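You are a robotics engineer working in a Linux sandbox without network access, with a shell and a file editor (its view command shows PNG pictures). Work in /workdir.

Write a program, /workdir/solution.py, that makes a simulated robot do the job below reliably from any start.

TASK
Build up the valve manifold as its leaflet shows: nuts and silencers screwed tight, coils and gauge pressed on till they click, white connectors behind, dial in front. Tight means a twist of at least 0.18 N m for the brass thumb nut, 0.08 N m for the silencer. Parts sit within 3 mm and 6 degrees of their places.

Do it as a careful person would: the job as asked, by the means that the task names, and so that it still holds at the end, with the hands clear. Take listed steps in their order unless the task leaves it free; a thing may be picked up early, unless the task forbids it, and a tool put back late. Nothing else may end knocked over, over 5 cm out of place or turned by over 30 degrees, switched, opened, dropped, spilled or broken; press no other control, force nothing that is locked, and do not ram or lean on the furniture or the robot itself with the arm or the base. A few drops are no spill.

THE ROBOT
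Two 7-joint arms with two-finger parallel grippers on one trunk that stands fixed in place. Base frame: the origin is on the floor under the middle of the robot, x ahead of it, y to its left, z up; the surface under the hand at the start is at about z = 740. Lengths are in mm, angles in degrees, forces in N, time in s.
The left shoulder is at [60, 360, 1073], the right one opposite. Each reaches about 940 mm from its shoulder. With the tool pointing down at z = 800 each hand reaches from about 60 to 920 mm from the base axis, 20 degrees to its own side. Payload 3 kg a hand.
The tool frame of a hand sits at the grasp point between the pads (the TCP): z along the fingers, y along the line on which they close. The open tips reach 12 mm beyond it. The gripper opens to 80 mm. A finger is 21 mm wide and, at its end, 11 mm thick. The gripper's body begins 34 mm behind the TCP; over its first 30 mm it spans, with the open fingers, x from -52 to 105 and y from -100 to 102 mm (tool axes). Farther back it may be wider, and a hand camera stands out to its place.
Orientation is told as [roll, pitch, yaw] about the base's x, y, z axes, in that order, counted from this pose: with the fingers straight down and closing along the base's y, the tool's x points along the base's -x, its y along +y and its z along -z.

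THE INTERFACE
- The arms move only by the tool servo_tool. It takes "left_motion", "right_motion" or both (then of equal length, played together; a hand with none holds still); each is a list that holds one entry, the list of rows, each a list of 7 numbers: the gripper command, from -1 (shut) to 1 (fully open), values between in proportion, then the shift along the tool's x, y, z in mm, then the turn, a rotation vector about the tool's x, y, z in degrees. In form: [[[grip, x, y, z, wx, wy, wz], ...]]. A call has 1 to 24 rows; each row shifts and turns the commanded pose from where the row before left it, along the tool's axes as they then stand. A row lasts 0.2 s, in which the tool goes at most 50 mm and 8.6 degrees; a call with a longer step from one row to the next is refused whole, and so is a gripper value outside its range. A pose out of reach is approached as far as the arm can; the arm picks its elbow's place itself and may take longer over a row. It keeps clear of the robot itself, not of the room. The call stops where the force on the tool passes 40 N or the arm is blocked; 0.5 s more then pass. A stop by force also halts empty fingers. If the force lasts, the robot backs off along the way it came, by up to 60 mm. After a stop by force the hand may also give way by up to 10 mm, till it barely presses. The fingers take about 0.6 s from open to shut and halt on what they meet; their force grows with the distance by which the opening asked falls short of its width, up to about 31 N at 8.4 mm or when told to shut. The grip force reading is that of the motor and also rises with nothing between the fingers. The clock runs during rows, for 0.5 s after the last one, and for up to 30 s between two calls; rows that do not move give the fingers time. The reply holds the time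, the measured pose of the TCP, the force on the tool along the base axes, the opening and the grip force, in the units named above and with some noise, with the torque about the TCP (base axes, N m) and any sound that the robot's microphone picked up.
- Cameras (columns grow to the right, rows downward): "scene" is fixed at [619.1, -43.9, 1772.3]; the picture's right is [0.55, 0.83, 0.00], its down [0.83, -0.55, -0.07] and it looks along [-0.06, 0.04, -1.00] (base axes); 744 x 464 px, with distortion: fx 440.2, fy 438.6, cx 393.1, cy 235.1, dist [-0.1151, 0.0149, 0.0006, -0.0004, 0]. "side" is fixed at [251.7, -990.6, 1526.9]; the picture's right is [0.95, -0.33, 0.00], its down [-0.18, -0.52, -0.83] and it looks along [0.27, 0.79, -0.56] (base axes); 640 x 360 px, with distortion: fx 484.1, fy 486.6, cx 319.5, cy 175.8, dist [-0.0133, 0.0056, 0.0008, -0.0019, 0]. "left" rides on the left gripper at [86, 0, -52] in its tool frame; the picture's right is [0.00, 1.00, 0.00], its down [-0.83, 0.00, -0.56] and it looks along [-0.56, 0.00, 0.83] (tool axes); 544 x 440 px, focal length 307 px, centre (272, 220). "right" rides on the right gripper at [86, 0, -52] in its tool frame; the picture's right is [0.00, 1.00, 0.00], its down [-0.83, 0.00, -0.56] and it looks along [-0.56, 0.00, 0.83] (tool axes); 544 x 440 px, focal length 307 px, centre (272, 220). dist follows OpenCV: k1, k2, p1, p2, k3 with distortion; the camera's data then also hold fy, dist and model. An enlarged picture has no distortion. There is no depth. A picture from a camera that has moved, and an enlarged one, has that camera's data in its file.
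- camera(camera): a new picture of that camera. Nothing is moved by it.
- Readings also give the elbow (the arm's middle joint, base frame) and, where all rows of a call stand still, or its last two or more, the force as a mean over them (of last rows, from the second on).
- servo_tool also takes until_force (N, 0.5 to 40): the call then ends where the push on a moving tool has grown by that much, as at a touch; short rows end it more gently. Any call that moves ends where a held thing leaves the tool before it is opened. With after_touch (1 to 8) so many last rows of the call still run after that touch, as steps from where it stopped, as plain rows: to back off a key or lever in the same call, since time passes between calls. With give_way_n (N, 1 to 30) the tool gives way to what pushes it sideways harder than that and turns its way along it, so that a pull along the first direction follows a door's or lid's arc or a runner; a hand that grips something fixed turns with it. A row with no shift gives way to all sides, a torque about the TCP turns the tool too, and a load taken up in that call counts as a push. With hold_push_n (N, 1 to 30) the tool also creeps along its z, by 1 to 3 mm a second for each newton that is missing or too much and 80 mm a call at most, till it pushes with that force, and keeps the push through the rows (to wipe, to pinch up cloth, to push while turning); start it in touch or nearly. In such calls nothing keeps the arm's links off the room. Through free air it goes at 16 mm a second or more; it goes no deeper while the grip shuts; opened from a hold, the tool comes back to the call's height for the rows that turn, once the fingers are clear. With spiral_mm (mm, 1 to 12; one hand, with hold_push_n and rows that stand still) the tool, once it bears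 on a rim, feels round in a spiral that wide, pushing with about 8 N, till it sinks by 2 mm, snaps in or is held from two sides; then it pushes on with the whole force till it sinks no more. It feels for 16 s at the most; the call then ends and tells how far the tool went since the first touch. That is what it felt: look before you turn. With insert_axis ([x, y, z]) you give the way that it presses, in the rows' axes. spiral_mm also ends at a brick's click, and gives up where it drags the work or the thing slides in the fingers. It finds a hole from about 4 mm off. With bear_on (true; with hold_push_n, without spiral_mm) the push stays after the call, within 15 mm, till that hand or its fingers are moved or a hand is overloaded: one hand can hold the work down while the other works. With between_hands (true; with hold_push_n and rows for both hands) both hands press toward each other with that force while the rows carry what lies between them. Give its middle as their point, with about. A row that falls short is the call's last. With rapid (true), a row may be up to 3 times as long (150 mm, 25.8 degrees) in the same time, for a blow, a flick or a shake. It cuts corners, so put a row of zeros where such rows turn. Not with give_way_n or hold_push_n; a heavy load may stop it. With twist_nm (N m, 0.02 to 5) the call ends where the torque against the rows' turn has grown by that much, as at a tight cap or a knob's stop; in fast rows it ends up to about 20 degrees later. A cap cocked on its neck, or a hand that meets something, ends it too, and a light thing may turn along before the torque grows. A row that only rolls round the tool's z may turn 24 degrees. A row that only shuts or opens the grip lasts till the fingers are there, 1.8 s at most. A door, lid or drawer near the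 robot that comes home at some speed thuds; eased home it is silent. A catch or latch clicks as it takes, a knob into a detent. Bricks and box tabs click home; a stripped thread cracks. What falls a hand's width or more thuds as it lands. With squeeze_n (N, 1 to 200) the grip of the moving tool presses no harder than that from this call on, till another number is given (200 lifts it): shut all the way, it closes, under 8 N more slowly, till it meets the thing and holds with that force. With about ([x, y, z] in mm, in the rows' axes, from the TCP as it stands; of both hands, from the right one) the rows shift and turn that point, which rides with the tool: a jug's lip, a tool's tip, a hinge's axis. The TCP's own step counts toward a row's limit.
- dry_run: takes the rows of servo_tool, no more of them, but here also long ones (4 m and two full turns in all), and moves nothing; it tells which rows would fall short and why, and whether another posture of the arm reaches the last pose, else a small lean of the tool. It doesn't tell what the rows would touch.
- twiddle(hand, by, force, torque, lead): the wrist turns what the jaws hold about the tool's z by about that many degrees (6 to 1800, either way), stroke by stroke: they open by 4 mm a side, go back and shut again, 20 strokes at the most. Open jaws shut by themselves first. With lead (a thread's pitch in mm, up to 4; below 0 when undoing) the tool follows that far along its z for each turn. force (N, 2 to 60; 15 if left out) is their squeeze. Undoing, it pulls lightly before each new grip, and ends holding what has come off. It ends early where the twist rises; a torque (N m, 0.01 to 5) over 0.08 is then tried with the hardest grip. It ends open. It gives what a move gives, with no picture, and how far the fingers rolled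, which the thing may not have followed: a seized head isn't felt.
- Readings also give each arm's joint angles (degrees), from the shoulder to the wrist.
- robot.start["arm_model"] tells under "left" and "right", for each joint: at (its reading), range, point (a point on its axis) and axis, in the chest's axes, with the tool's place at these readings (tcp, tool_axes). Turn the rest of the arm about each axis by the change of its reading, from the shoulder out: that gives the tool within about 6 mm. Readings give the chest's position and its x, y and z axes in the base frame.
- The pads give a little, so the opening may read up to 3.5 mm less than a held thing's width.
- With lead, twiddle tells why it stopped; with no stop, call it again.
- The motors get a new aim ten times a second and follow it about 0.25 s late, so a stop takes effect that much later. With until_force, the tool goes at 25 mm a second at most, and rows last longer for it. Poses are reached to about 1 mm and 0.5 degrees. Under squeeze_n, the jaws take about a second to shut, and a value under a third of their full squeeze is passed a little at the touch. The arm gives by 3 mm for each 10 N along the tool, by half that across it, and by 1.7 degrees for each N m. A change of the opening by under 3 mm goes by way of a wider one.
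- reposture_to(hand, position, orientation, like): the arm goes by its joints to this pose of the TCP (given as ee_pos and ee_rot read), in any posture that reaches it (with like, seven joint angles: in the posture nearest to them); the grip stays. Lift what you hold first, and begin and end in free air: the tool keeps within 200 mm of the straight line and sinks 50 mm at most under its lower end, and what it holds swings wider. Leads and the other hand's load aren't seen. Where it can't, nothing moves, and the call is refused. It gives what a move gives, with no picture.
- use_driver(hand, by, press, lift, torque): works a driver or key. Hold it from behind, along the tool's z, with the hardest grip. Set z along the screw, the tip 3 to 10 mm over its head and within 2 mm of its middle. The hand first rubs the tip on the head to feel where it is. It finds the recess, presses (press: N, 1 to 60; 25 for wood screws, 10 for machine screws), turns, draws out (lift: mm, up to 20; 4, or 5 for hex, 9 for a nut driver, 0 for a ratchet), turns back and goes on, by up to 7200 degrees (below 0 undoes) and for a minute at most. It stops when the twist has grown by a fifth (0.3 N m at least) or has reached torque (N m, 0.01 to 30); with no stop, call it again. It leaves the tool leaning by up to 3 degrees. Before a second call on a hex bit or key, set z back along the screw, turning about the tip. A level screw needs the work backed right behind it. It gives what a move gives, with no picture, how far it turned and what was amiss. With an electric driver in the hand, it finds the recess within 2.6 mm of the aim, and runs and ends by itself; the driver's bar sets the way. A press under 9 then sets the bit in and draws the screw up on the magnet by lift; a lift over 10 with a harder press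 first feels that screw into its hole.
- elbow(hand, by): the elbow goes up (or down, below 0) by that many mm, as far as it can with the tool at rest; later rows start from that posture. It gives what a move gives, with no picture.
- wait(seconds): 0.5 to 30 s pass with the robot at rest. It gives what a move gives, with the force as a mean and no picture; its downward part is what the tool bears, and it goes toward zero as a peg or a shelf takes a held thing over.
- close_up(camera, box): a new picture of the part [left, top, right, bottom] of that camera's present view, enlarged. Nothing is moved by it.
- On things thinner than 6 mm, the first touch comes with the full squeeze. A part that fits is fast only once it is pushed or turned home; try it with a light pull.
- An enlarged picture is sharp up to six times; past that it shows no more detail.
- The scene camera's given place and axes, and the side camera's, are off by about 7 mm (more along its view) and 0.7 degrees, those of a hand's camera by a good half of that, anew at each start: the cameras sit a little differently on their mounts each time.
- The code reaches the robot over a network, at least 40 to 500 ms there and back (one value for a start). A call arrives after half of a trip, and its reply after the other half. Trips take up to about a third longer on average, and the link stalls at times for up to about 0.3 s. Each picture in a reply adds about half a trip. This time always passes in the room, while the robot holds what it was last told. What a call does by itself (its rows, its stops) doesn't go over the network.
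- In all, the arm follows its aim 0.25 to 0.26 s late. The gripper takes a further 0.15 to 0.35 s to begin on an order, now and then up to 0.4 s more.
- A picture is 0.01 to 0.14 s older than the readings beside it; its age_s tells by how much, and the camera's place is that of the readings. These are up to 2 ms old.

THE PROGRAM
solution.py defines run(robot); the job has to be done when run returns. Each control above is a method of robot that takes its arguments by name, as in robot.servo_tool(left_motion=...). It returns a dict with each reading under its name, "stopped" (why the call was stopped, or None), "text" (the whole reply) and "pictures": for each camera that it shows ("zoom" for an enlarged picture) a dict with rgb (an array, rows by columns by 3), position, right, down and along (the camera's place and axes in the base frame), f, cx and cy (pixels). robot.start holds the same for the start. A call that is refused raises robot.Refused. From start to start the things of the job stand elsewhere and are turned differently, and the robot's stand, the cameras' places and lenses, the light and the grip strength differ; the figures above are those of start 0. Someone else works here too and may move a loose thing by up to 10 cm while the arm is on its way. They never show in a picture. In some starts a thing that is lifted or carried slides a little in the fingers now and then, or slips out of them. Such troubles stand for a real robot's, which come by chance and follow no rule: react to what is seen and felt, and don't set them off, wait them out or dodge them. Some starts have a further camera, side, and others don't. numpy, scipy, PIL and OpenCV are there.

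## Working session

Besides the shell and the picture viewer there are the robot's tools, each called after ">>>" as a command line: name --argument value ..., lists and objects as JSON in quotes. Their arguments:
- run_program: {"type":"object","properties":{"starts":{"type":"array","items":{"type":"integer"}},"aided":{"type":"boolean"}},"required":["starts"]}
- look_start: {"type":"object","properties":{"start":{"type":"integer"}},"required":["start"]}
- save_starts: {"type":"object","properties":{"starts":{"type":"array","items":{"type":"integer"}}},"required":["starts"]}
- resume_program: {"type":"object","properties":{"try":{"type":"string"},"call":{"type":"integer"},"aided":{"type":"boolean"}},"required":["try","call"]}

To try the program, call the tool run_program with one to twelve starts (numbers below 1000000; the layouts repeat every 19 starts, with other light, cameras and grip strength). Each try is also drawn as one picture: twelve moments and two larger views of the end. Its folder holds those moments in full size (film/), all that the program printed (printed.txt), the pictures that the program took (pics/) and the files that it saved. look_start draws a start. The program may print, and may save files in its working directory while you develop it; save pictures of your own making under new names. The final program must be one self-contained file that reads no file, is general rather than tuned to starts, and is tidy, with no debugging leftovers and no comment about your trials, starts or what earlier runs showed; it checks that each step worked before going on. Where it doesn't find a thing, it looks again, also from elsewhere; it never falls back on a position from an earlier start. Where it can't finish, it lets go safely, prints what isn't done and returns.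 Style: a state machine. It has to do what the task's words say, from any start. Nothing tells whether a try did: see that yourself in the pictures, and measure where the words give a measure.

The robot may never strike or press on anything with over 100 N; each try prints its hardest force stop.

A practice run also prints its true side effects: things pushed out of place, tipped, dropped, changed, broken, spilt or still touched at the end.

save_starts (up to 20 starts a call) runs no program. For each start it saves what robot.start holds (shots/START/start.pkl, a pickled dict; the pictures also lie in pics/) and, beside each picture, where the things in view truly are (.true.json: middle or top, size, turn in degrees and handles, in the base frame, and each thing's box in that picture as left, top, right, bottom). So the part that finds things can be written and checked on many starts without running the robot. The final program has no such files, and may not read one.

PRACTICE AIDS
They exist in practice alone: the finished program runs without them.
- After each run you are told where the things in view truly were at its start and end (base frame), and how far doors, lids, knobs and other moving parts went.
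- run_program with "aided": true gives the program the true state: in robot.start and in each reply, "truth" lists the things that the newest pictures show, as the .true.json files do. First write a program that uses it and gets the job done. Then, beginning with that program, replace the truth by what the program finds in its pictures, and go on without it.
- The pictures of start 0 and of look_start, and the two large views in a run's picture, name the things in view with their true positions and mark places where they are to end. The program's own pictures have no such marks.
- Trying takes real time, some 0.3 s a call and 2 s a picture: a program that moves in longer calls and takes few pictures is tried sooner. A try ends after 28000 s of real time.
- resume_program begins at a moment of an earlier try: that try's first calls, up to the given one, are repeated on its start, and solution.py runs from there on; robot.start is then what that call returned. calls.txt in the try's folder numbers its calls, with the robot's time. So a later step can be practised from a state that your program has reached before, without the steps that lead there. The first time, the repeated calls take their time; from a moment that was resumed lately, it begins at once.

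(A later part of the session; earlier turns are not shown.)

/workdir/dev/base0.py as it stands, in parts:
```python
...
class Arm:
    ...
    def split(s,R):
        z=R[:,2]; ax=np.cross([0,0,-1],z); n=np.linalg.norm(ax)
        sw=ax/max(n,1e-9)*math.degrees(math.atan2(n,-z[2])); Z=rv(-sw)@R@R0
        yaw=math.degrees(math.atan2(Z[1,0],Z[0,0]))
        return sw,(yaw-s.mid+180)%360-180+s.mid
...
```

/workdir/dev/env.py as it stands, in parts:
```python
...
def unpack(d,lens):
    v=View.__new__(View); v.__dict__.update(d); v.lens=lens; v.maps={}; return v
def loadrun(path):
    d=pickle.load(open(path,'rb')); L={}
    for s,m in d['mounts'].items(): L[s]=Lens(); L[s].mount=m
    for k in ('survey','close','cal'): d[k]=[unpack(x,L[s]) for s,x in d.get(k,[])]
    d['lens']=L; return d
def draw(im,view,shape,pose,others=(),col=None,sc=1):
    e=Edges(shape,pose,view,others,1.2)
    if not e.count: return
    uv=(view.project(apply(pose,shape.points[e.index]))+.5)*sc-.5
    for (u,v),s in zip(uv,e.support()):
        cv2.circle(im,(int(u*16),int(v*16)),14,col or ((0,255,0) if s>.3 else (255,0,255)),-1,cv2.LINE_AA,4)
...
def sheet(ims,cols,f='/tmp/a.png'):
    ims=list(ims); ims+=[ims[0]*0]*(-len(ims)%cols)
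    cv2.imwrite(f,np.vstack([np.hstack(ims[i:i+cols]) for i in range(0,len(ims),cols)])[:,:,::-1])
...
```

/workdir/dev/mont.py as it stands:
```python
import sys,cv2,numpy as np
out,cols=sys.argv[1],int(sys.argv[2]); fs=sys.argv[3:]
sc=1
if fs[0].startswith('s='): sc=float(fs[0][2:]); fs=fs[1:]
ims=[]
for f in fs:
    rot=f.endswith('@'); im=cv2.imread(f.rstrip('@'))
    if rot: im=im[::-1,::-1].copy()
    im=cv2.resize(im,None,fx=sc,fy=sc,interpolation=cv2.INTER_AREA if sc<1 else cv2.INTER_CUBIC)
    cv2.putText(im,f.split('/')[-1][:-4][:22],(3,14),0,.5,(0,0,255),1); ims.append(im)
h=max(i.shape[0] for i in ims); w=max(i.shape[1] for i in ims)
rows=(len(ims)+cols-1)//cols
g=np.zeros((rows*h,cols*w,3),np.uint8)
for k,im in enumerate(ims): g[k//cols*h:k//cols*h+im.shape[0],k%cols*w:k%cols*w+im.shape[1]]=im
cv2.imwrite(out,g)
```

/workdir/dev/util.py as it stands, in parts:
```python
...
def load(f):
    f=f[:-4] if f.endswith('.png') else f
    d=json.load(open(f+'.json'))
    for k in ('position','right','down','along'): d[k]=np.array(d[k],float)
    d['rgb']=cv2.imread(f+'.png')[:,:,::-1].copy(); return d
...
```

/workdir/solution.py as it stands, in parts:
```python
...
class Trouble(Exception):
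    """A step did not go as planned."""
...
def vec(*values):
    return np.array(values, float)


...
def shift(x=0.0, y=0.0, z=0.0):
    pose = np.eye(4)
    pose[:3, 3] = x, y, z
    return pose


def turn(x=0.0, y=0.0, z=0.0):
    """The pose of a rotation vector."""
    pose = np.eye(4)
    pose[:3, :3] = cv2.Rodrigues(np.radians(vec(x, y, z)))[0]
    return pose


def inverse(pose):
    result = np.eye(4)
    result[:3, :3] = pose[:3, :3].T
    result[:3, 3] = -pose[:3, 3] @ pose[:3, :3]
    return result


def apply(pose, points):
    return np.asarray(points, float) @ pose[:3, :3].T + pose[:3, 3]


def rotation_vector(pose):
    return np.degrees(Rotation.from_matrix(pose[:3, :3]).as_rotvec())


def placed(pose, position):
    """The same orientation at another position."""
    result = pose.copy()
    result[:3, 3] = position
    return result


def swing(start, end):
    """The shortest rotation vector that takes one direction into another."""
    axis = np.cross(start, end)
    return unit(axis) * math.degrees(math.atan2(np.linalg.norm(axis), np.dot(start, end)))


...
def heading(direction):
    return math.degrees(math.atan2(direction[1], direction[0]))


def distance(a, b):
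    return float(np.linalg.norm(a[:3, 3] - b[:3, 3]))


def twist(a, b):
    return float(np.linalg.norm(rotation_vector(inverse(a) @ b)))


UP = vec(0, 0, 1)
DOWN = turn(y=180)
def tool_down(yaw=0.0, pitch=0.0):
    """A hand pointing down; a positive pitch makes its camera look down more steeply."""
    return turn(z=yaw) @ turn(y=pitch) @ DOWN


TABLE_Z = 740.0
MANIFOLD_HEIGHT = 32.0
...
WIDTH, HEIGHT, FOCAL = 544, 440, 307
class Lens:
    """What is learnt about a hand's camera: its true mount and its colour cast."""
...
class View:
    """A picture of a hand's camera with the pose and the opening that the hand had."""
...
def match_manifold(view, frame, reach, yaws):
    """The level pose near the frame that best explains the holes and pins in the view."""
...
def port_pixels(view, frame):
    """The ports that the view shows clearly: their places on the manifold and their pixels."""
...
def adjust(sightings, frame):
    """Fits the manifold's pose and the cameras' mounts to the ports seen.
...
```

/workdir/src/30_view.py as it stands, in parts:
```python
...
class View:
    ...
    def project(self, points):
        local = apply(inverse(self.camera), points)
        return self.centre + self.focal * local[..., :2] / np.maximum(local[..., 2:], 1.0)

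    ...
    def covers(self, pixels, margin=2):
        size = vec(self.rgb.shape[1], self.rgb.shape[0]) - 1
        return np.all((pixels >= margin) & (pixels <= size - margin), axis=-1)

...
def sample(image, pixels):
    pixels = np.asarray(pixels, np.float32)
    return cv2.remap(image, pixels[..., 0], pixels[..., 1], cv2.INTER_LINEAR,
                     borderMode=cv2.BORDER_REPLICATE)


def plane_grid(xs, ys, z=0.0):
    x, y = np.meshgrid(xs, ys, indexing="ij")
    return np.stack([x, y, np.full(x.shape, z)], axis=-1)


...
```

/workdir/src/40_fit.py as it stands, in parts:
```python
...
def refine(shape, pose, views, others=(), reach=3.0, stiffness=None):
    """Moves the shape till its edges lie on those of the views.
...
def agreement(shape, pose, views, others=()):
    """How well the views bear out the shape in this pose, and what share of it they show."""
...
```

```bash
cd /workdir; cat > src/32_colour.py <<'E'
HUES = {"orange": (13.5, 6.5, 0.45), "red": (3, 6.5, 0.5), "yellow": (48, 8, 0.55), "brass": (43, 11, 0.42),
        "green": (128, 28, 0.25), "blue": (217, 14, 0.45)}


def ramp(values, low, high):
    return np.clip((values - low) / (high - low), 0, 1)


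def likeness(colours, name):
    """From 0 to 1, how much each colour looks like the named one."""
    hue, saturation, value = cv2.split(cv2.cvtColor(np.ascontiguousarray(colours, np.float32), cv2.COLOR_RGB2HSV))
    if name in HUES:
        middle, width, least = HUES[name]
        off = abs((hue - middle + 180) % 360 - 180)
        return ramp(off, 1.4 * width, 0.7 * width) * ramp(saturation, least - 0.12, least + 0.05) * ramp(value, 0.06, 0.14)
    if name == "black":
        return ramp(value, 0.4, 0.26) * ramp(saturation * value, 0.1, 0.05)
    if name == "white":
        return ramp(value, 0.3, 0.55) * ramp(saturation, 0.2, 0.11)
    warmth = (colours[..., 0] - colours[..., 2]) / (value + 0.02)
    return ramp(saturation, 0.45, 0.3) * (0.4 + 0.6 * ramp(warmth, 0.17, 0.08))


def colour_gain(view):
    """The gains that make the open fingers, which are grey, look neutral."""
    fingers = np.concatenate([view.rgb[395:430, 20:60], view.rgb[395:430, -60:-20]]).reshape(-1, 3)
    grey = np.median(fingers, axis=0) / vec(0.97, 1.0, 1.02)
    return (grey.mean() / grey).astype(np.float32)


E
cat > src/60_hand.py <<'E'
# ---------------------------------------------------------------- hands

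class Hand:
    """One arm with its gripper and camera."""

    def __init__(self, robot, side):
        self.robot, self.side = robot, side
        self.outward = 1 if side == "left" else -1
        self.shoulder = (np.array(robot.start["chest position"])
                         + robot.start["arm_model"][side]["point"][0])
        self.lens = Lens()
        self.read(robot.start)
        self.aim = self.pose.copy()
        self.grip = 80.0

    def read(self, reply):
        self.pose = shift(*reply[self.side + "_ee_pos"])
        angles = Rotation.from_euler("xyz", reply[self.side + "_ee_rot"], degrees=True)
        self.pose[:3, :3] = angles.as_matrix() @ DOWN[:3, :3]
        self.opening = reply[self.side + "_gripper_width"]
        self.squeeze = reply[self.side + "_gripper_force"]
        self.force = np.array(reply[self.side + "_ft_force"])
        self.stopped, self.text = reply.get("stopped"), reply["text"]

    def lean_and_roll(self, pose):
        """An orientation as a lean from straight down and a yaw within the wrist's range."""
        lean = swing(-UP, pose[:3, 2])
        yaw = heading(-(turn(*-lean) @ pose)[:3, 0])
        middle = heading(pose[:3, 3] - self.shoulder) - 45 * self.outward
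        return lean, (yaw - middle + 180) % 360 - 180 + middle, middle

    def reaches(self, pose):
        _, yaw, middle = self.lean_and_roll(pose)
        wrist = apply(inverse(pose @ shift(z=-210)), self.shoulder)
        stretch = math.hypot(math.hypot(wrist[0], wrist[1]) - 88, wrist[2])
        return stretch < 708 and abs(yaw - middle) < 152

    def rows(self, poses, step, angle=7.5, ease=False):
        """The rows that lead through these poses; with ease, the last ones grow shorter."""
        result, last = [], self.aim
        for pose in poses:
            (lean0, yaw0, _), (lean1, yaw1, _) = self.lean_and_roll(last), self.lean_and_roll(pose)
            start, way = last[:3, 3], pose[:3, 3] - last[:3, 3]
            count = math.ceil(max(np.linalg.norm(way) / step, 0.5,
                                  (np.linalg.norm(lean1 - lean0) + abs(yaw1 - yaw0)) / angle))
            shares = np.arange(1, count + 1.0)
            if ease and pose is poses[-1]:
                shares = np.r_[shares[:-1], count - vec(0.45, 0.15, 0.03, 0)]
            for share in shares / count:
                now = placed(turn(*(lean0 + share * (lean1 - lean0))) @ tool_down(yaw0 + share * (yaw1 - yaw0)),
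                             start + share * way)
                change = inverse(last) @ now
                result.append([self.grip / 40 - 1, *change[:3, 3], *rotation_vector(change)])
                last = now
        return [[float(value) for value in row] for row in result]

    def still(self, count):
        return [[float(self.grip / 40 - 1)] + [0.0] * 6] * count

    def play(self, rows, **options):
        for first in range(0, len(rows), 24):
            self.read(self.robot.servo_tool(**{self.side + "_motion": [rows[first:first + 24]]}, **options))
            if self.stopped:
                self.aim = self.pose.copy()
                return

    def can_follow(self, poses):
        rows = self.rows(poses, 250, 70)
        if len(rows) > 24:
            return False
        return "short" not in self.robot.dry_run(**{self.side + "_motion": [rows]})["text"]

    def move(self, *poses, grip=None, step=40.0):
        """Goes through these poses in free air and comes to rest at the last."""
        self.grip = self.grip if grip is None else grip
        goal = poses[-1]
        self.play(self.rows(poses, step, ease=True) + self.still(1))
        if not self.stopped:
            self.aim = goal
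        if self.stopped or distance(self.pose, goal) > 8 or twist(self.pose, goal) > 3:
            raise Trouble(f"the {self.side} hand did not get to {goal[:3, 3].round()}: {self.stopped}")

    def settle(self, goal, tolerance=0.25):
        """Takes out what is left between the hand and a pose close by."""
        for _ in range(5):
            if distance(self.pose, goal) < tolerance and twist(self.pose, goal) < tolerance:
                break
            self.aim = self.pose.copy()
            self.play(self.rows([goal], 4) + self.still(1))
        self.aim = goal

    def feel(self, goal, force, step=1.0):
        """Creeps toward a pose; tells whether the hand met something on the way."""
        self.play(self.rows([goal], step) + self.still(1), until_force=force)
        if not self.stopped:
            self.aim = goal
        return bool(self.stopped)

    def set_grip(self, opening, **options):
        self.grip = float(np.clip(opening, 0, 80))
        self.play(self.still(3), **options)

    def look(self, point=None, span=None):
        """A picture; with a point, enlarged so that it shows span mm around it."""
        if point is None:
            picture = self.robot.camera(camera=self.side)["pictures"][self.side]
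        else:
            local = apply(inverse(self.pose @ self.lens.mount), point)
            size = vec(WIDTH, HEIGHT)
            box = size * np.clip(span * FOCAL / local[2] / HEIGHT, 1 / 6, 1)
            corner = np.clip(size / 2 + FOCAL * local[:2] / local[2] - box / 2, 0, size - box)
            edges = [int(value) for value in (*corner, *(corner + box))]
            picture = self.robot.close_up(camera=self.side, box=edges)["pictures"]["zoom"]
        return View(picture, self.lens, self.pose[:3, 3], self.opening)

    def facing(self, point, away, orientation):
        """The pose in which the camera has the point in its middle, that far away."""
        camera = orientation @ self.lens.mount
        return placed(orientation, point - away * camera[:3, 2] - camera[:3, 3])


E
cat > dev/m0.py <<'E'
import pickle,time
np.set_printoptions(precision=2,suppress=True,linewidth=200)
LOG=[]; VIEWS={}
def note(*a):
    LOG.append(' '.join(str(x) for x in a)); open('log.txt','w').write('\n'.join(LOG)+'\n')
def extra(h): return [l for l in h.text.split('\n') if l.strip() and not l.startswith(('left_','right_','chest','t:','left joints','right joints'))]
def keep(name,h,v,**kw):
    VIEWS[name]=(h.side,{k:x for k,x in v.__dict__.items() if k not in('lens','maps')},kw); return v
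def pp(p): return f'{p[:3,3]} r{rotation_vector(p)}'
KIND={'valve gasket':'gasket','blanking block':'block','clamp bar':'bar','solenoid coil':'coil','brass thumb nut':'nut'}
def truepose(t):
    k=KIND.get(t['name'],t['name']); s=SHAPES[k]
    return k,shift(*t['centre'])@turn(z=t.get('yaw',-90)+90)@shift(*-s.centre)
park=lambda h: placed(tool_down(),vec(450,400*h.outward,1000))
def calibrate(robot):
    hands=[Hand(robot,s) for s in ('right','left')]
    hands[1].move(park(hands[1]))
    h=hands[0]; h.move(placed(tool_down(0,12),vec(540,-60,1000)))
    first=h.look()
    sc,frame=match_manifold(first,shift(630,0,TABLE_Z+MANIFOLD_HEIGHT),(130,200),np.arange(-20,20.1,1.5))
    S=[]
    for h in hands:
        o=h.outward; T=frame[:3,3]
        h.lens.gain=colour_gain(h.look())
        for yaw,pitch,d,off in ((0,25,190,(0,85*o,0)),(0,25,190,(0,-85*o,0)),(0,28,150,(0,0,0)),(15*o,-15,125,(0,0,0)),(-90*o,10,160,(0,0,0)),(-150*o,0,150,(0,0,0))):
            p=h.facing(T+off,d,tool_down(yaw,pitch))
            h.move(p); a=h.pose; h.play(h.still(2))
            v=h.look(T,150); sc,f=match_manifold(v,frame,(20,20),np.arange(-3,3.1,1)); P=port_pixels(v,f)
            note('cal',h.side,p[:3,3],'err',round(distance(a,p),2),round(distance(a,h.pose),2),len(P))
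            if len(P)>=6: S.append((v,P))
        frame,err=adjust(S,frame); note(pp(frame),round(err,2))
        h.move(shift(z=80)@h.aim,park(h))
    return hands,frame
def save(hands,frame): pickle.dump(dict(frame=frame,mounts={h.side:h.lens.mount for h in hands},gains={h.side:h.lens.gain for h in hands},views=VIEWS),open('data.pkl','wb'))
def locate(h,k,P,orient,name):
    s=SHAPES[k]; c=apply(P,s.centre); V=[]
    for j,p in enumerate((h.facing(c,190,orient@turn(y=12)),placed(orient,c+vec(0,0,55)))):
        h.move(p); V.append(keep(f'{name}_{j}',h,h.look(c,2.4*s.radius+20)))
    Q=refine(s,P,V,reach=4); note(name,'fit',pp(Q),'d',pp(inverse(P)@Q),agreement(s,Q,V)); VIEWS[f'{name}_1'][2].update(k=k,pose=Q); return Q
E
cat > dev/m1.py <<'E'
def run(robot):
    hands,frame=calibrate(robot); R,L=hands
    T={tuple(int(x) for x in t['centre'][:2]):truepose(t) for t in robot.start['truth']}
    try:
      for key,y in (((698,265),18),((566,214),54)):
        h=L; k,P=T[key]; s=SHAPES[k]
        if P[0,0]<0: P=P@turn(z=180)
        P=locate(h,k,P,tool_down(heading(P[:3,0])),f'g{y}')
        g=placed(tool_down(heading(P[:3,0])),P[:3,3]+vec(0,0,12))
        h.move(shift(z=6)@g,grip=32); note('before settle',pp(inverse(shift(z=6)@g)@h.pose)); h.settle(shift(z=6)@g); note('settled',pp(inverse(shift(z=6)@g)@h.pose))
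        note('touch',h.feel(shift(z=-8)@g,2.5),pp(inverse(g)@h.pose),h.pose[2,3],h.force,extra(h))
        h.play(h.still(2)); note(h.pose[2,3],h.force)
        keep(f'g{y}_down',h,h.look(P[:3,3],80),k=k,pose=P)
        h.set_grip(0); note('grip',h.opening,h.squeeze,h.force,pp(inverse(g)@h.pose),extra(h))
        H=inverse(h.pose)@P; H[1,3]=0
        h.move(shift(z=90)@g,step=20); note('lift',h.opening,h.squeeze,h.force,extra(h))
        v=h.look(apply(h.pose@H,s.centre),80); Q=refine(s,v.tool@H,[v],reach=3); H2=inverse(v.tool)@Q; note('inhand',pp(H),'->',pp(inverse(H)@H2),agreement(s,Q,[v])); keep(f'g{y}_held',h,v,k=k,pose=Q)
        goal=frame@shift(0,y,0)@inverse(H)
        h.move(shift(z=60)@goal,shift(z=12)@goal); note('pre',pp(inverse(shift(z=12)@goal)@h.pose)); h.settle(shift(z=12)@goal); note('settled',pp(inverse(shift(z=12)@goal)@h.pose))
        keep(f'g{y}_above',h,h.look(apply(frame,(0,y,5)),80),k=k,pose=h.pose@H)
        note('insert',h.feel(shift(z=-2)@goal,3),pp(inverse(goal)@h.pose),h.pose[2,3],h.force,extra(h))
        h.set_grip(25); note('open',h.opening,extra(h))
        h.move(shift(z=70)@goal,step=15)
        v=h.look(apply(frame,(0,y,0)),90); Q=refine(s,frame@shift(0,y,0),[v],reach=3); note('placed',pp(inverse(frame)@Q),agreement(s,Q,[v])); keep(f'g{y}_placed',h,v,k=k,pose=Q)
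        h.move(shift(z=130)@goal,grip=60)
    finally: save(hands,frame)
E
cat src/*.py dev/m0.py dev/m1.py > solution.py; python -c "import solution"
```

```text
(no output)
```

>>> run_program --starts '[0]' --aided true

```text
start 0: the program ran to its end; ended at 141 s after 101 calls; force stops 0; side effects: none; picture: runs/010_start0/film.png
truly, at the start (base frame, mm): valve gasket middle [546.0, 146.0, 744.0], turned -58.0 degrees; valve gasket middle [698.0, 265.0, 741.0], turned 84.0 degrees; valve gasket middle [566.0, 214.0, 741.0], turned 75.0 degrees; valve gasket middle [704.0, 112.0, 749.0], turned 69.0 degrees; blue valve middle [799.0, -282.0, 761.0], turned -97.0 degrees; yellow valve middle [797.0, -227.0, 761.0], turned -69.0 degrees; red valve middle [765.0, -159.0, 761.0], turned -88.0 degrees; blanking block middle [557.0, -259.0, 752.0], turned -101.0 degrees; clamp bar middle [680.0, 23.0, 744.0], turned 75.0 degrees; solenoid coil middle [675.0, -149.0, 752.0], turned -84.0 degrees; solenoid coil middle [706.0, -211.0, 752.0], turned -71.0 degrees; solenoid coil middle [726.0, -256.0, 752.0], turned -103.0 degrees; brass thumb nut middle [640.0, 200.0, 747.0], turned -79.0 degrees; silencer middle [780.0, -45.0, 773.0], turned 0.0 degrees; brass thumb nut middle [647.0, -240.0, 747.0], turned 33.0 degrees; silencer middle [780.0, -97.0, 773.0], turned 0.0 degrees
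truly, at the end (base frame, mm): valve gasket middle [546.0, 146.0, 744.0], turned -58.0 degrees; valve gasket middle [610.0, 19.0, 773.0], turned 90.0 degrees; valve gasket middle [610.0, 56.0, 773.0], turned 89.0 degrees; valve gasket middle [704.0, 112.0, 749.0], turned 69.0 degrees; blue valve middle [799.0, -282.0, 761.0], turned -97.0 degrees; yellow valve middle [797.0, -227.0, 761.0], turned -69.0 degrees; red valve middle [765.0, -159.0, 761.0], turned -88.0 degrees; blanking block middle [557.0, -259.0, 752.0], turned -101.0 degrees; clamp bar middle [680.0, 23.0, 744.0], turned 75.0 degrees; solenoid coil middle [675.0, -149.0, 752.0], turned -84.0 degrees; solenoid coil middle [706.0, -211.0, 752.0], turned -71.0 degrees; solenoid coil middle [726.0, -256.0, 752.0], turned -103.0 degrees; brass thumb nut middle [640.0, 200.0, 747.0], turned -79.0 degrees; silencer middle [780.0, -45.0, 773.0], turned 0.0 degrees; brass thumb nut middle [647.0, -240.0, 747.0], turned 33.0 degrees; silencer middle [780.0, -97.0, 773.0], turned 0.0 degrees
```

```bash
cd /workdir; cat runs/010_start0/log.txt | cut -c1-330; cat > dev/showv.py <<'E'
exec(open('/workdir/dev/env.py').read())
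d=pickle.load(open(sys.argv[1]+'/data.pkl','rb')); L={}
for s,m in d['mounts'].items(): L[s]=Lens(); L[s].mount=m; L[s].gain=d['gains'][s]
import re
pat=sys.argv[2] if len(sys.argv)>2 else '.'; size=int(sys.argv[3]) if len(sys.argv)>3 else 400
ims=[]
for n,(s,x,kw) in d['views'].items():
    if not re.search(pat,n): continue
    v=unpack(x,L[s]); im=v.rgb.copy()
    if 'pose' in kw: draw(im,v,SHAPES[kw['k']],kw['pose'])
    im=cv2.resize(im[::-1,::-1],(size,int(size*440/544)),interpolation=cv2.INTER_AREA); cv2.putText(im,n,(3,14),0,.5,(255,255,0),1); ims.append(im)
sheet(ims,int(sys.argv[4]) if len(sys.argv)>4 else 4)
E
python dev/showv.py runs/010_start0 '_1|down|held|above|placed' 340 5
```

```text
cal right [630.36 -78.75 876.05] err 0.56 0.22 12
cal right [630.36  91.25 876.05] err 0.44 0.22 12
cal right [640.14   6.25 834.82] err 0.48 0.24 12
cal right [606.74   5.78 825.59] err 0.53 0.0 12
cal right [605.    16.15 851.72] err 0.44 0.17 9
cal right [603.67   7.02 843.96] err 0.44 0.0 12
[610.13   2.09 771.9 ] r[ 0.    0.   -0.03] 0.07
cal left [635.48  87.09 875.94] err 0.68 0.2 12
cal left [635.48 -82.91 875.94] err 0.44 0.24 12
cal left [645.26   2.09 834.71] err 0.38 0.1 12
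cal left [611.87   2.55 825.49] err 0.8 0.42 12
cal left [610.13  -7.81 851.61] err 0.08 0.17 12
cal left [608.8    1.32 843.86] err 0.41 0.1 12
[610.05   2.01 771.9 ] r[ 0.    0.   -0.01] 0.09
g18 fit [698.09 265.39 739.45] r[ 0.45 -0.19 -6.42] d [ 0.05  0.39 -0.55] r[ 0.46 -0.16 -0.42] (0.574582462477579, 1.0)
before settle [-0.21 -0.87 -0.35] r[0.   0.   0.08]
settled [-0.58  0.28 -0.15] r[0.   0.   0.08]
touch True [-0.33 -0.15 -0.35] r[0.   0.   0.08] 751.8 [-0.4 -0.3 -0.2] ["stopped in row 8 (left hand): the force on the tool changed by as much as was asked; the commanded pose now lies on the row's line, as far along as the tool got"]
751.8 [-0.3  0.5  0.2]
grip 18.9 30.8 [ 0.  -0.2  1.4] [-0.41 -0.04 -0.35] r[0.   0.   0.08] []
lift 18.8 30.4 [-0.2 -0.6  0.1] []
inhand [ 0.41  0.   12.35] r[  0.13 179.84  -0.72] -> [ 0.57 -0.03  0.5 ] r[-1.6 -0.3 -0. ] (0.5575785900029274, 0.7297297297297297)
pre [0.51 0.79 0.05] r[ 0.34 -0.16  0.41]
settled [-0.39 -0.01 -0.45] r[ 0.04  0.24 -0.19]
insert True [-0.39 -0.41 -0.14] r[ 0.04  0.24 -0.19] 784.4 [ 0.4 -0.8  1. ] ["stopped in row 15 (left hand): the force on the tool changed by as much as was asked; the commanded pose now lies on the row's line, as far along as the tool got"]
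open 24.8 []
placed [ 0.45 17.52 -0.75] r[ 0.18 -0.12  0.06] (0.6565362641220491, 1.0)
g54 fit [565.46 213.86 740.22] r[  0.55   0.37 -14.54] d [-0.49 -0.27  0.22] r[0.49 0.44 0.46] (0.6344668997714203, 1.0)
before settle [-0.15  0.39 -0.88] r[-0.1   0.1  -0.04]
settled [0.48 0.02 0.32] r[-0.1   0.1  -0.04]
touch True [0.43 0.23 0.12] r[-0.1   0.1  -0.04] 752.1 [ 0.  -0.3  0. ] ["stopped in row 9 (left hand): the force on the tool changed by as much as was asked; the commanded pose now lies on the row's line, as far along as the tool got"]
752.1 [0.4 0.6 0.2]
grip 18.7 30.7 [-0.1 -1.2  0. ] [0.26 0.38 0.02] r[0.2  0.2  0.06] []
lift 18.7 30.9 [0.  1.3 0.7] []
inhand [-0.3   0.   11.98] r[  -0.09 -179.76    1.09] -> [ 0.98 -0.    0.23] r[ 1.86 -1.27 -0.75] (0.6397052208644456, 0.7432432432432432)
pre [ 0.    0.24 -0.92] r[0.31 0.24 0.23]
settled [-0.1   0.04 -0.82] r[0.31 0.24 0.23]
insert True [ 0.01 -0.16 -0.52] r[0.31 0.24 0.23] 784.4 [-0.7 -0.1  0. ] ["stopped in row 14 (left hand): the force on the tool changed by as much as was asked; the commanded pose now lies on the row's line, as far along as the tool got"]
open 24.4 []
placed [ 0.68 53.81 -0.82] r[ 0.03 -0.27 -0.65] (0.65453640127483, 1.0)
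```

View /tmp/a.png

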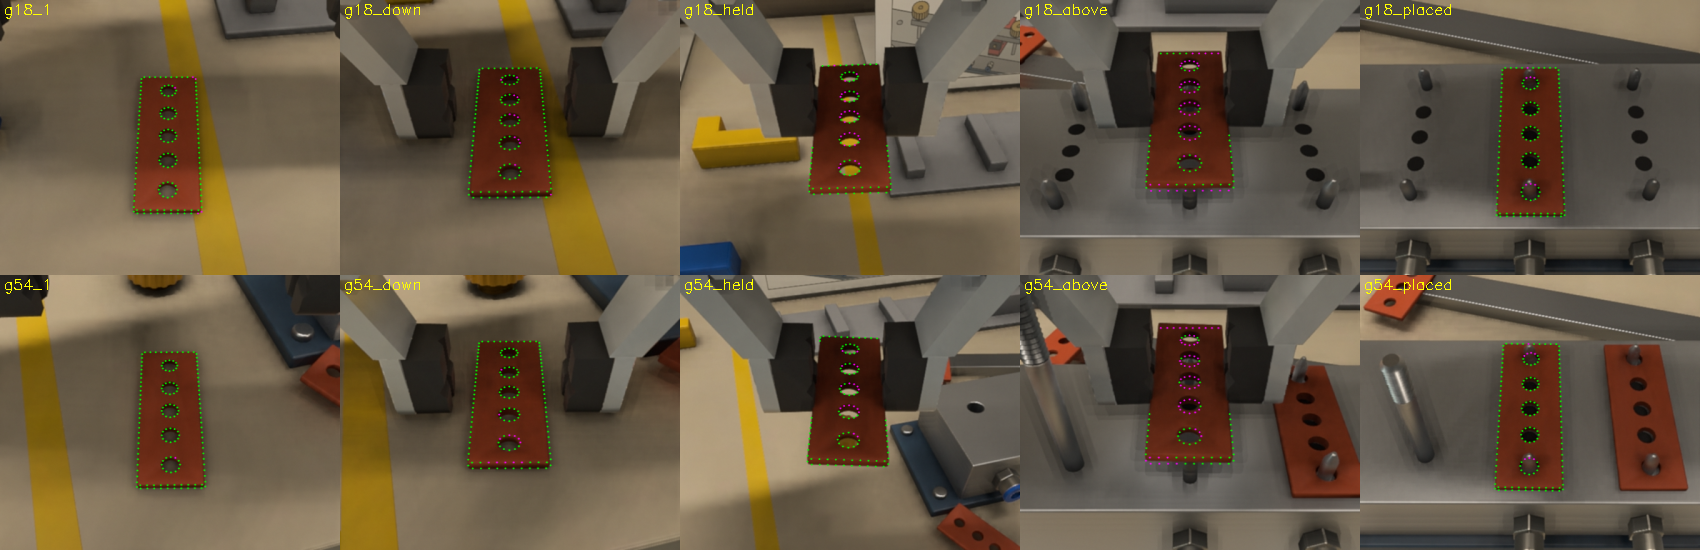

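```bash
cd /workdir; cat >> dev/m0.py <<'E'
def pick(h,k,P,G,wide,name,beyond=0):
    s=SHAPES[k]; g=P@G
    h.move(g@shift(z=-35),grip=wide); h.move(g@shift(z=-6)); h.settle(g@shift(z=-6),.6)
    note(name,'touch',h.feel(g@shift(z=beyond),2.5,1.5),pp(inverse(g)@h.pose))
    h.set_grip(0); H=inverse(h.pose)@P; H[1,3]=0
    note(name,'grip',h.opening,h.squeeze,h.force,pp(inverse(g)@h.pose),extra(h))
    h.move(shift(z=90)@g,step=20); note(name,'lift',h.opening,h.squeeze,h.force,extra(h))
    v=h.look(apply(h.pose@H,s.centre),2.4*s.radius+20); Q=refine(s,v.tool@H,[v],reach=3); H2=inverse(v.tool)@Q; note(name,'inhand',pp(H),'->',pp(inverse(H)@H2),agreement(s,Q,[v])); keep(f'{name}_held',h,v,k=k,pose=Q)
    return H
def put(h,k,H,target,above,name,force=4,beyond=2):
    s=SHAPES[k]; goal=target@inverse(H); a=shift(z=above)@goal
    h.move(shift(z=90)@goal,a); e=pp(inverse(a)@h.pose); h.settle(a,.4); note(name,'pre',e,'settled',pp(inverse(a)@h.pose))
    keep(f'{name}_above',h,h.look(apply(h.pose@H,s.centre),2.4*s.radius+20),k=k,pose=h.pose@H)
    note(name,'insert',h.feel(shift(z=-beyond)@goal,force,1.5),pp(inverse(target)@h.pose@H),h.force,extra(h)[1:])
    return goal
def check(h,k,target,name,frame):
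    s=SHAPES[k]; c=apply(target,s.centre); h.move(shift(z=70)@h.pose,step=15); V=[]
    for j,p in enumerate((h.facing(c,150,tool_down(0,0)),h.facing(c,150,tool_down(-70*h.outward,-10)))):
        h.move(placed(p,(*p[:2,3],max(p[2,3],870))),grip=80); V.append(keep(f'{name}_placed{j}',h,h.look(c,2.4*s.radius+30)))
    Q=refine(s,target,V,reach=4); note(name,'PLACED',pp(inverse(frame)@Q),agreement(s,Q,V))
    for j in (0,1): VIEWS[f'{name}_placed{j}'][2].update(k=k,pose=Q)
    h.move(placed(tool_down(),(*h.aim[:2,3],920)))
def state(hands,frame,name):
    pickle.dump(dict(frame=frame,hands=[(h.lens.mount,h.lens.gain,h.aim,h.grip,h.shoulder) for h in hands]),open(f'state_{name}.pkl','wb')); note('STATE',name,hands[0].robot.n)
class Count:
    def __init__(s,r): s.r=r; s.n=0; s.start=r.start; s.Refused=r.Refused
    def __getattr__(s,a):
        def f(**k): s.n+=1; return getattr(s.r,a)(**k)
        return f
E
cat > dev/m2.py <<'E'
def run(robot):
    robot=Count(robot)
    hands,frame=calibrate(robot); R,L=hands
    T={tuple(int(x) for x in t['centre'][:2]):truepose(t) for t in robot.start['truth']}
    try:
      h=L
      for key,y in (((698,265),18),((566,214),54),((704,112),-18),((546,146),-54)):
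        k,P=T[key]; n=f'g{y}'
        if P[0,0]<0: P=P@turn(z=180)
        P=locate(h,k,P,tool_down(heading(P[:3,0])),n)
        H=pick(h,k,P,shift(-8 if y==-54 else 0,0,10 if y==-18 else 12)@DOWN,30,n,0 if y==-18 else 3)
        put(h,k,H,frame@shift(0,y,0),12,n); h.set_grip(24); check(h,k,frame@shift(0,y,0),n,frame)
      h.move(park(h)); h=R; state(hands,frame,'gaskets')
      for key,y in (((799,-282),54),((797,-227),18),((557,-259),-18),((765,-159),-54)):
        k,P=T[key]; n=f'v{y}'
        P=locate(h,k,P,tool_down(heading(P[:3,0])),n)
        H=pick(h,k,P,shift(-4,0,22)@DOWN,32,n)
        put(h,k,H,frame@shift(0,y,2),11,n); h.set_grip(23); note('open',h.opening,h.force); check(h,k,frame@shift(0,y,2),n,frame)
      state(hands,frame,'valves')
      k,P=T[(680,23)]; n='bar'
      if P[0,0]<0: P=P@turn(z=180)
      P=locate(h,k,P,tool_down(heading(P[:3,0])+90),n)
      H=pick(h,k,P,shift(0,-6,12.7)@turn(z=90)@DOWN,30,n)
      put(h,k,H,frame@shift(STUD_X,0,26),22,n); h.set_grip(23); check(h,k,frame@shift(STUD_X,0,26),n,frame)
      state(hands,frame,'bar')
      k,P=T[(647,-240)]; n='nutR'; P=placed(np.eye(4),P[:3,3])
      P=locate(h,k,P,tool_down(),n); P=placed(np.eye(4),P[:3,3])
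      H=pick(h,k,P,shift(0,0,15)@DOWN,36,n)
      tg=frame@shift(STUD_X,-STUD_Y,34)
      put(h,k,H,tg,14,n); state(hands,frame,'nut')
      for i in range(4):
          r=robot.twiddle(hand=h.side,by=1800,lead=1.0,torque=0.25); h.read(r); note('twiddle',r['t'],pp(inverse(tg)@h.pose@H),h.opening,extra(h))
          keep(f'nut_tw{i}',h,h.look(apply(tg,(0,0,8)),70))
          if r['stopped']: break
      h.aim=h.pose; h.grip=36; check(h,k,tg,n,frame)
    finally: save(hands,frame)
E
cat src/*.py dev/m0.py dev/m2.py > solution.py; python -c "import solution"
```

```text
(no output)
```

>>> run_program --starts '[0]' --aided true

```text
start 0: the program crashed; ended at 181 s after 118 calls; force stops 1, the hardest at 40 N; side effects: none; picture: runs/011_start0/film.png
truly, at the start (base frame, mm): valve gasket middle [546.0, 146.0, 744.0], turned -58.0 degrees; valve gasket middle [698.0, 265.0, 741.0], turned 84.0 degrees; valve gasket middle [566.0, 214.0, 741.0], turned 75.0 degrees; valve gasket middle [704.0, 112.0, 749.0], turned 69.0 degrees; blue valve middle [799.0, -282.0, 761.0], turned -97.0 degrees; yellow valve middle [797.0, -227.0, 761.0], turned -69.0 degrees; red valve middle [765.0, -159.0, 761.0], turned -88.0 degrees; blanking block middle [557.0, -259.0, 752.0], turned -101.0 degrees; clamp bar middle [680.0, 23.0, 744.0], turned 75.0 degrees; solenoid coil middle [675.0, -149.0, 752.0], turned -84.0 degrees; solenoid coil middle [706.0, -211.0, 752.0], turned -71.0 degrees; solenoid coil middle [726.0, -256.0, 752.0], turned -103.0 degrees; brass thumb nut middle [640.0, 200.0, 747.0], turned -79.0 degrees; silencer middle [780.0, -45.0, 773.0], turned 0.0 degrees; brass thumb nut middle [647.0, -240.0, 747.0], turned 33.0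 degrees; silencer middle [780.0, -97.0, 773.0], turned 0.0 degrees
truly, at the end (base frame, mm): valve gasket middle [546.0, 146.0, 744.0], turned -58.0 degrees; valve gasket middle [610.0, 19.0, 773.0], turned 90.0 degrees; valve gasket middle [610.0, 56.0, 773.0], turned 90.0 degrees; valve gasket middle [610.0, -16.0, 773.0], turned 90.0 degrees; blue valve middle [799.0, -282.0, 761.0], turned -97.0 degrees; yellow valve middle [797.0, -227.0, 761.0], turned -69.0 degrees; red valve middle [765.0, -159.0, 761.0], turned -88.0 degrees; blanking block middle [557.0, -259.0, 752.0], turned -101.0 degrees; clamp bar middle [681.0, 24.0, 744.0], turned 75.0 degrees; solenoid coil middle [675.0, -149.0, 752.0], turned -84.0 degrees; solenoid coil middle [706.0, -211.0, 752.0], turned -71.0 degrees; solenoid coil middle [726.0, -256.0, 752.0], turned -103.0 degrees; brass thumb nut middle [640.0, 200.0, 747.0], turned -79.0 degrees; silencer middle [780.0, -45.0, 773.0], turned 0.0 degrees; brass thumb nut middle [647.0, -240.0, 747.0], turned 33.0 degrees; silencer middle [780.0, -97.0, 773.0], turned 0.0 degrees
Traceback (most recent call last):
  File "solution.py", line 737, in run
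    H=pick(h,k,P,shift(-8 if y==-54 else 0,0,10 if y==-18 else 12)@DOWN,30,n,0 if y==-18 else 3)
  File "solution.py", line 700, in pick
    h.move(g@shift(z=-35),grip=wide); h.move(g@shift(z=-6)); h.settle(g@shift(z=-6),.6)
                                      ~~~~~~^^^^^^^^^^^^^^^
  File "solution.py", line 618, in move
    raise Trouble(f"the {self.side} hand did not get to {goal[:3, 3].round()}: {self.stopped}")
<run_path>.Trouble: the left hand did not get to [538. 142. 761.]: stopped in row 3 (left hand): the force on the tool passed its limit at 40 N (the readings are from after the stop); the commanded pose is now the measured one
```

```bash
cd /workdir; cat > /tmp/t.py <<'E'
exec(open('/workdir/dev/env.py').read())
d=loadrun('runs/008_start1/data.pkl'); V=d['survey']
print([ (v.camera[:3,3].round()) for v in V], d['frame'][:3,3])
def rect(v,z,x0,x1,y0,y1,s=3):
    xs=np.arange(x1,x0,-1/s); ys=np.arange(y1,y0,-1/s)
    im=sample(v.rgb,v.project(plane_grid(xs,ys,z))).copy()
    for x in range(int(x0//20*20),int(x1),20):
        r=int((x1-x)*s); im[r:r+1,::4]=(0,255,255) if 0<=r<len(im) else 0; cv2.putText(im,str(x),(0,r),0,.35,(255,0,0),1)
    for y in range(int(y0//20*20),int(y1),20):
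        c=int((y1-y)*s); im[::4,c:c+1]=(0,255,255); cv2.putText(im,str(y),(c,10),0,.35,(255,0,0),1)
    return im
sheet([rect(V[5],744,725,850,-180,280,3.4),rect(V[1],744,725,850,-180,280,3.4),rect(V[1],762,725,850,-180,280,3.4)],1)
E
python /tmp/t.py
```

```text
[array([ 533.,  -81., 1057.]), array([ 623.,  -83., 1042.]), array([ 633., -242., 1042.]), array([ 534., -244., 1057.]), array([ 533.,   81., 1054.]), array([ 623.,   82., 1041.]), array([ 634.,  242., 1042.]), array([ 533.,  241., 1055.])] [609.76   2.06 772.17]
```

View /tmp/a.png

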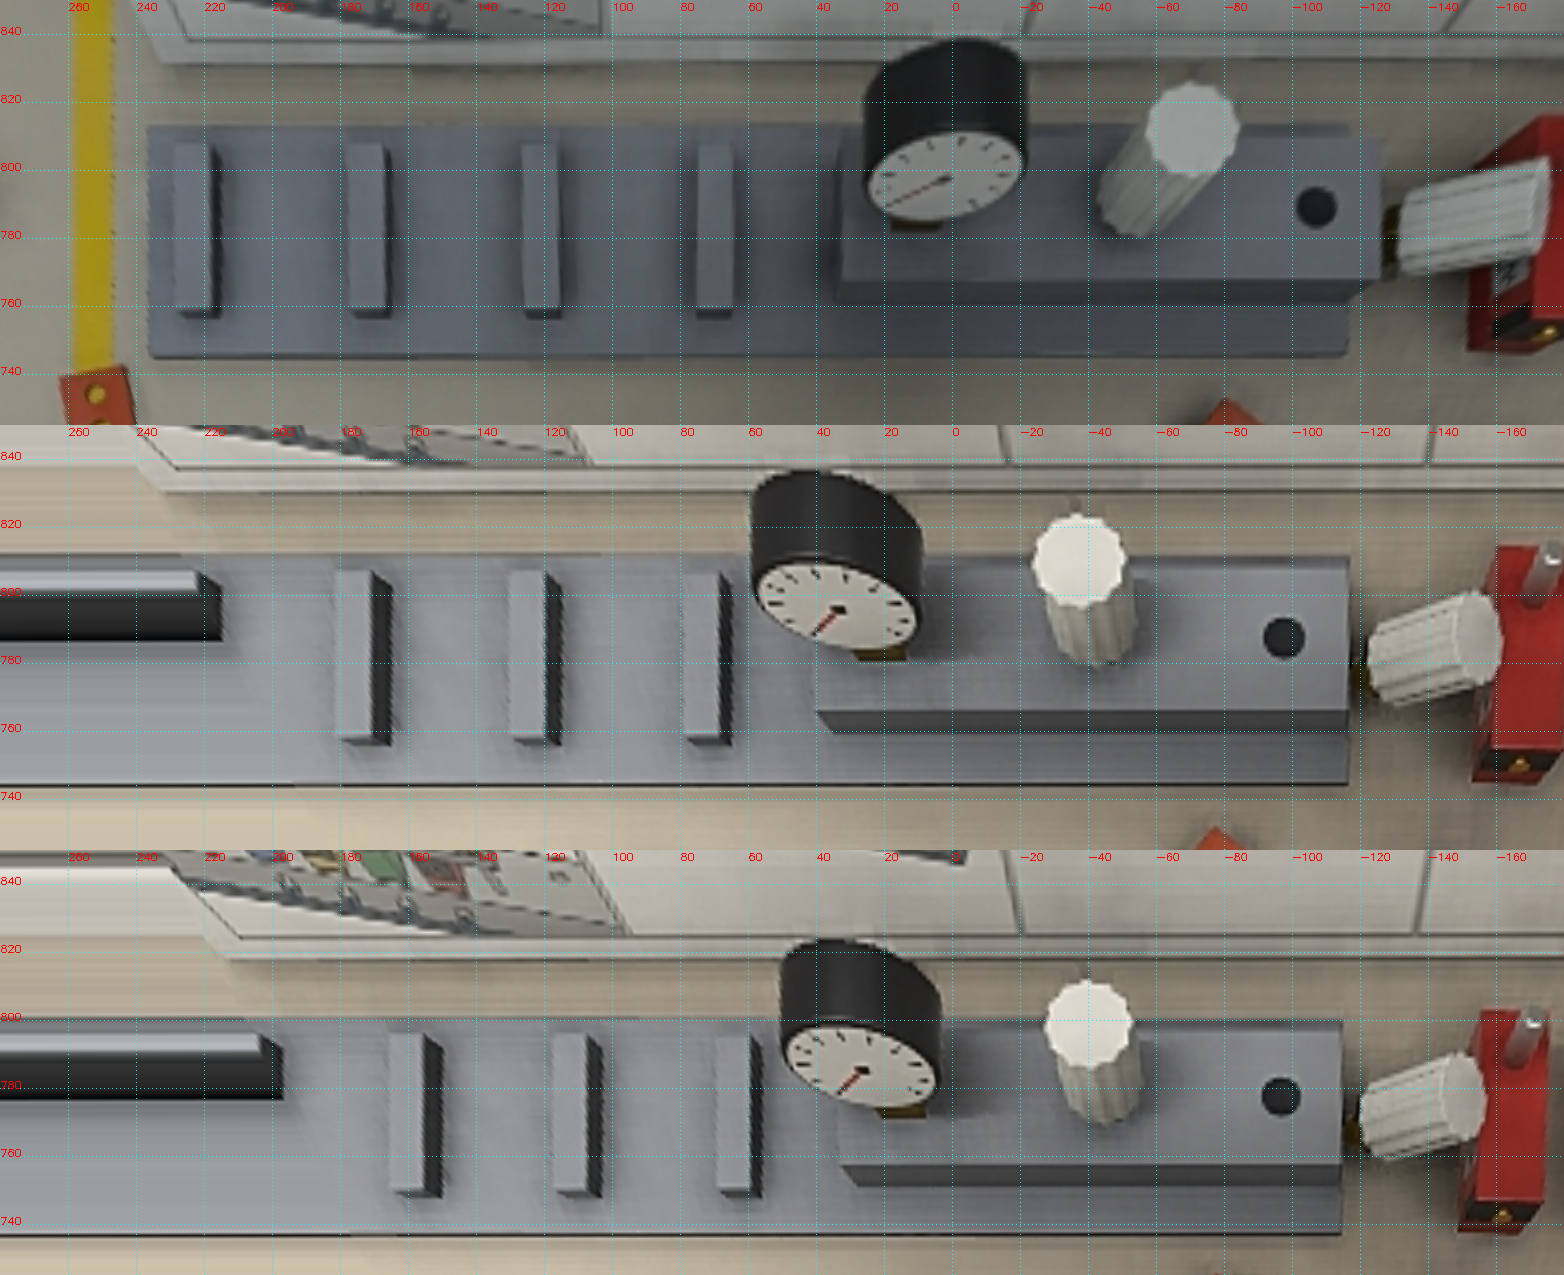

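```bash
cd /workdir; cat > /tmp/t.py <<'E'
exec(open('/workdir/dev/env.py').read())
for st in (1,5,7,11,14):
    d=loadrun(f'runs/008_start{st}/data.pkl'); V=d['survey']; F=d['frame']
    G=[(lambda g: g/cv2.GaussianBlur(g,(0,0),6)-1)(cv2.GaussianBlur(v.grey(),(0,0),1)) for v in V]
    def score(x0,lean,yaw=0):
        P=apply(F@shift(x0,0,-32)@turn(z=yaw)@turn(y=lean-90),plane_grid(np.arange(30,140,2.),np.arange(-200,150,2.)))
        ims=[]
        for v,g in zip(V,G):
            uv=v.project(P); ok=v.covers(uv)&(uv[...,1]<335); ims.append((sample(g,uv),ok))
        s=0;n=0
        for (a,oa),(b,ob) in itertools.combinations(ims,2):
            m=oa&ob
            if m.sum()>1000: s+=np.corrcoef(a[m],b[m])[0,1]; n+=1
        return s/max(n,1)
    best=max((score(x,l),x,l) for x in range(205,250,4) for l in range(10,60,5))
    from scipy.optimize import minimize
    r=minimize(lambda p:-score(*p),[best[1],best[2],0.1],method='Nelder-Mead',options=dict(xatol=.2,fatol=1e-3,initial_simplex=np.array([best[1],best[2],0])+np.r_[np.zeros((1,3)),np.eye(3)*2]))
    print(st,F[:3,3],round(heading(F[:3,0]),1),best,r.x,-r.fun,[t['centre'] for t in d['things'] if t['name']=='silencer'])
E
python /tmp/t.py; python dev/mont.py /tmp/a.png 2 s=1.2 shots/2/pics/000_scene.png shots/13/pics/000_scene.png shots/5/pics/000_scene.png start0/pics/000_side.png
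```

```text
1 [609.76   2.06 772.17] 0.1 (np.float64(0.7620394293354017), 217, 20) [219.73  18.38   0.19] 0.8019331194630189 [[776.0, -134.0, 758.0], [780.0, -45.0, 773.0]]
5 [610.04 -98.15 772.53] -0.1 (np.float64(0.6721219171531781), 233, 20) [235.66  17.62   0.2 ] 0.7009492589359047 [[820.0, -232.0, 751.0], [780.0, -145.0, 773.0]]
7 [610.01 -97.93 772.23] -0.0 (np.float64(0.737242198557072), 229, 20) [230.77  18.41  -0.38] 0.7655701185049592 [[780.0, -197.0, 773.0], [780.0, -145.0, 773.0]]
11 [659.96  51.9  772.24] -0.0 (np.float64(0.7353967129851173), 237, 15) [234.19  17.92   0.07] 0.7948898667443571 [[844.0, -22.0, 773.0], [843.0, 30.0, 773.0]]
14 [659.93 -48.06 772.51] -0.1 (np.float64(0.6888469817745428), 237, 15) [233.22  18.1   -0.07] 0.7318663602459726 [[830.0, -147.0, 773.0], [830.0, -95.0, 773.0]]
```

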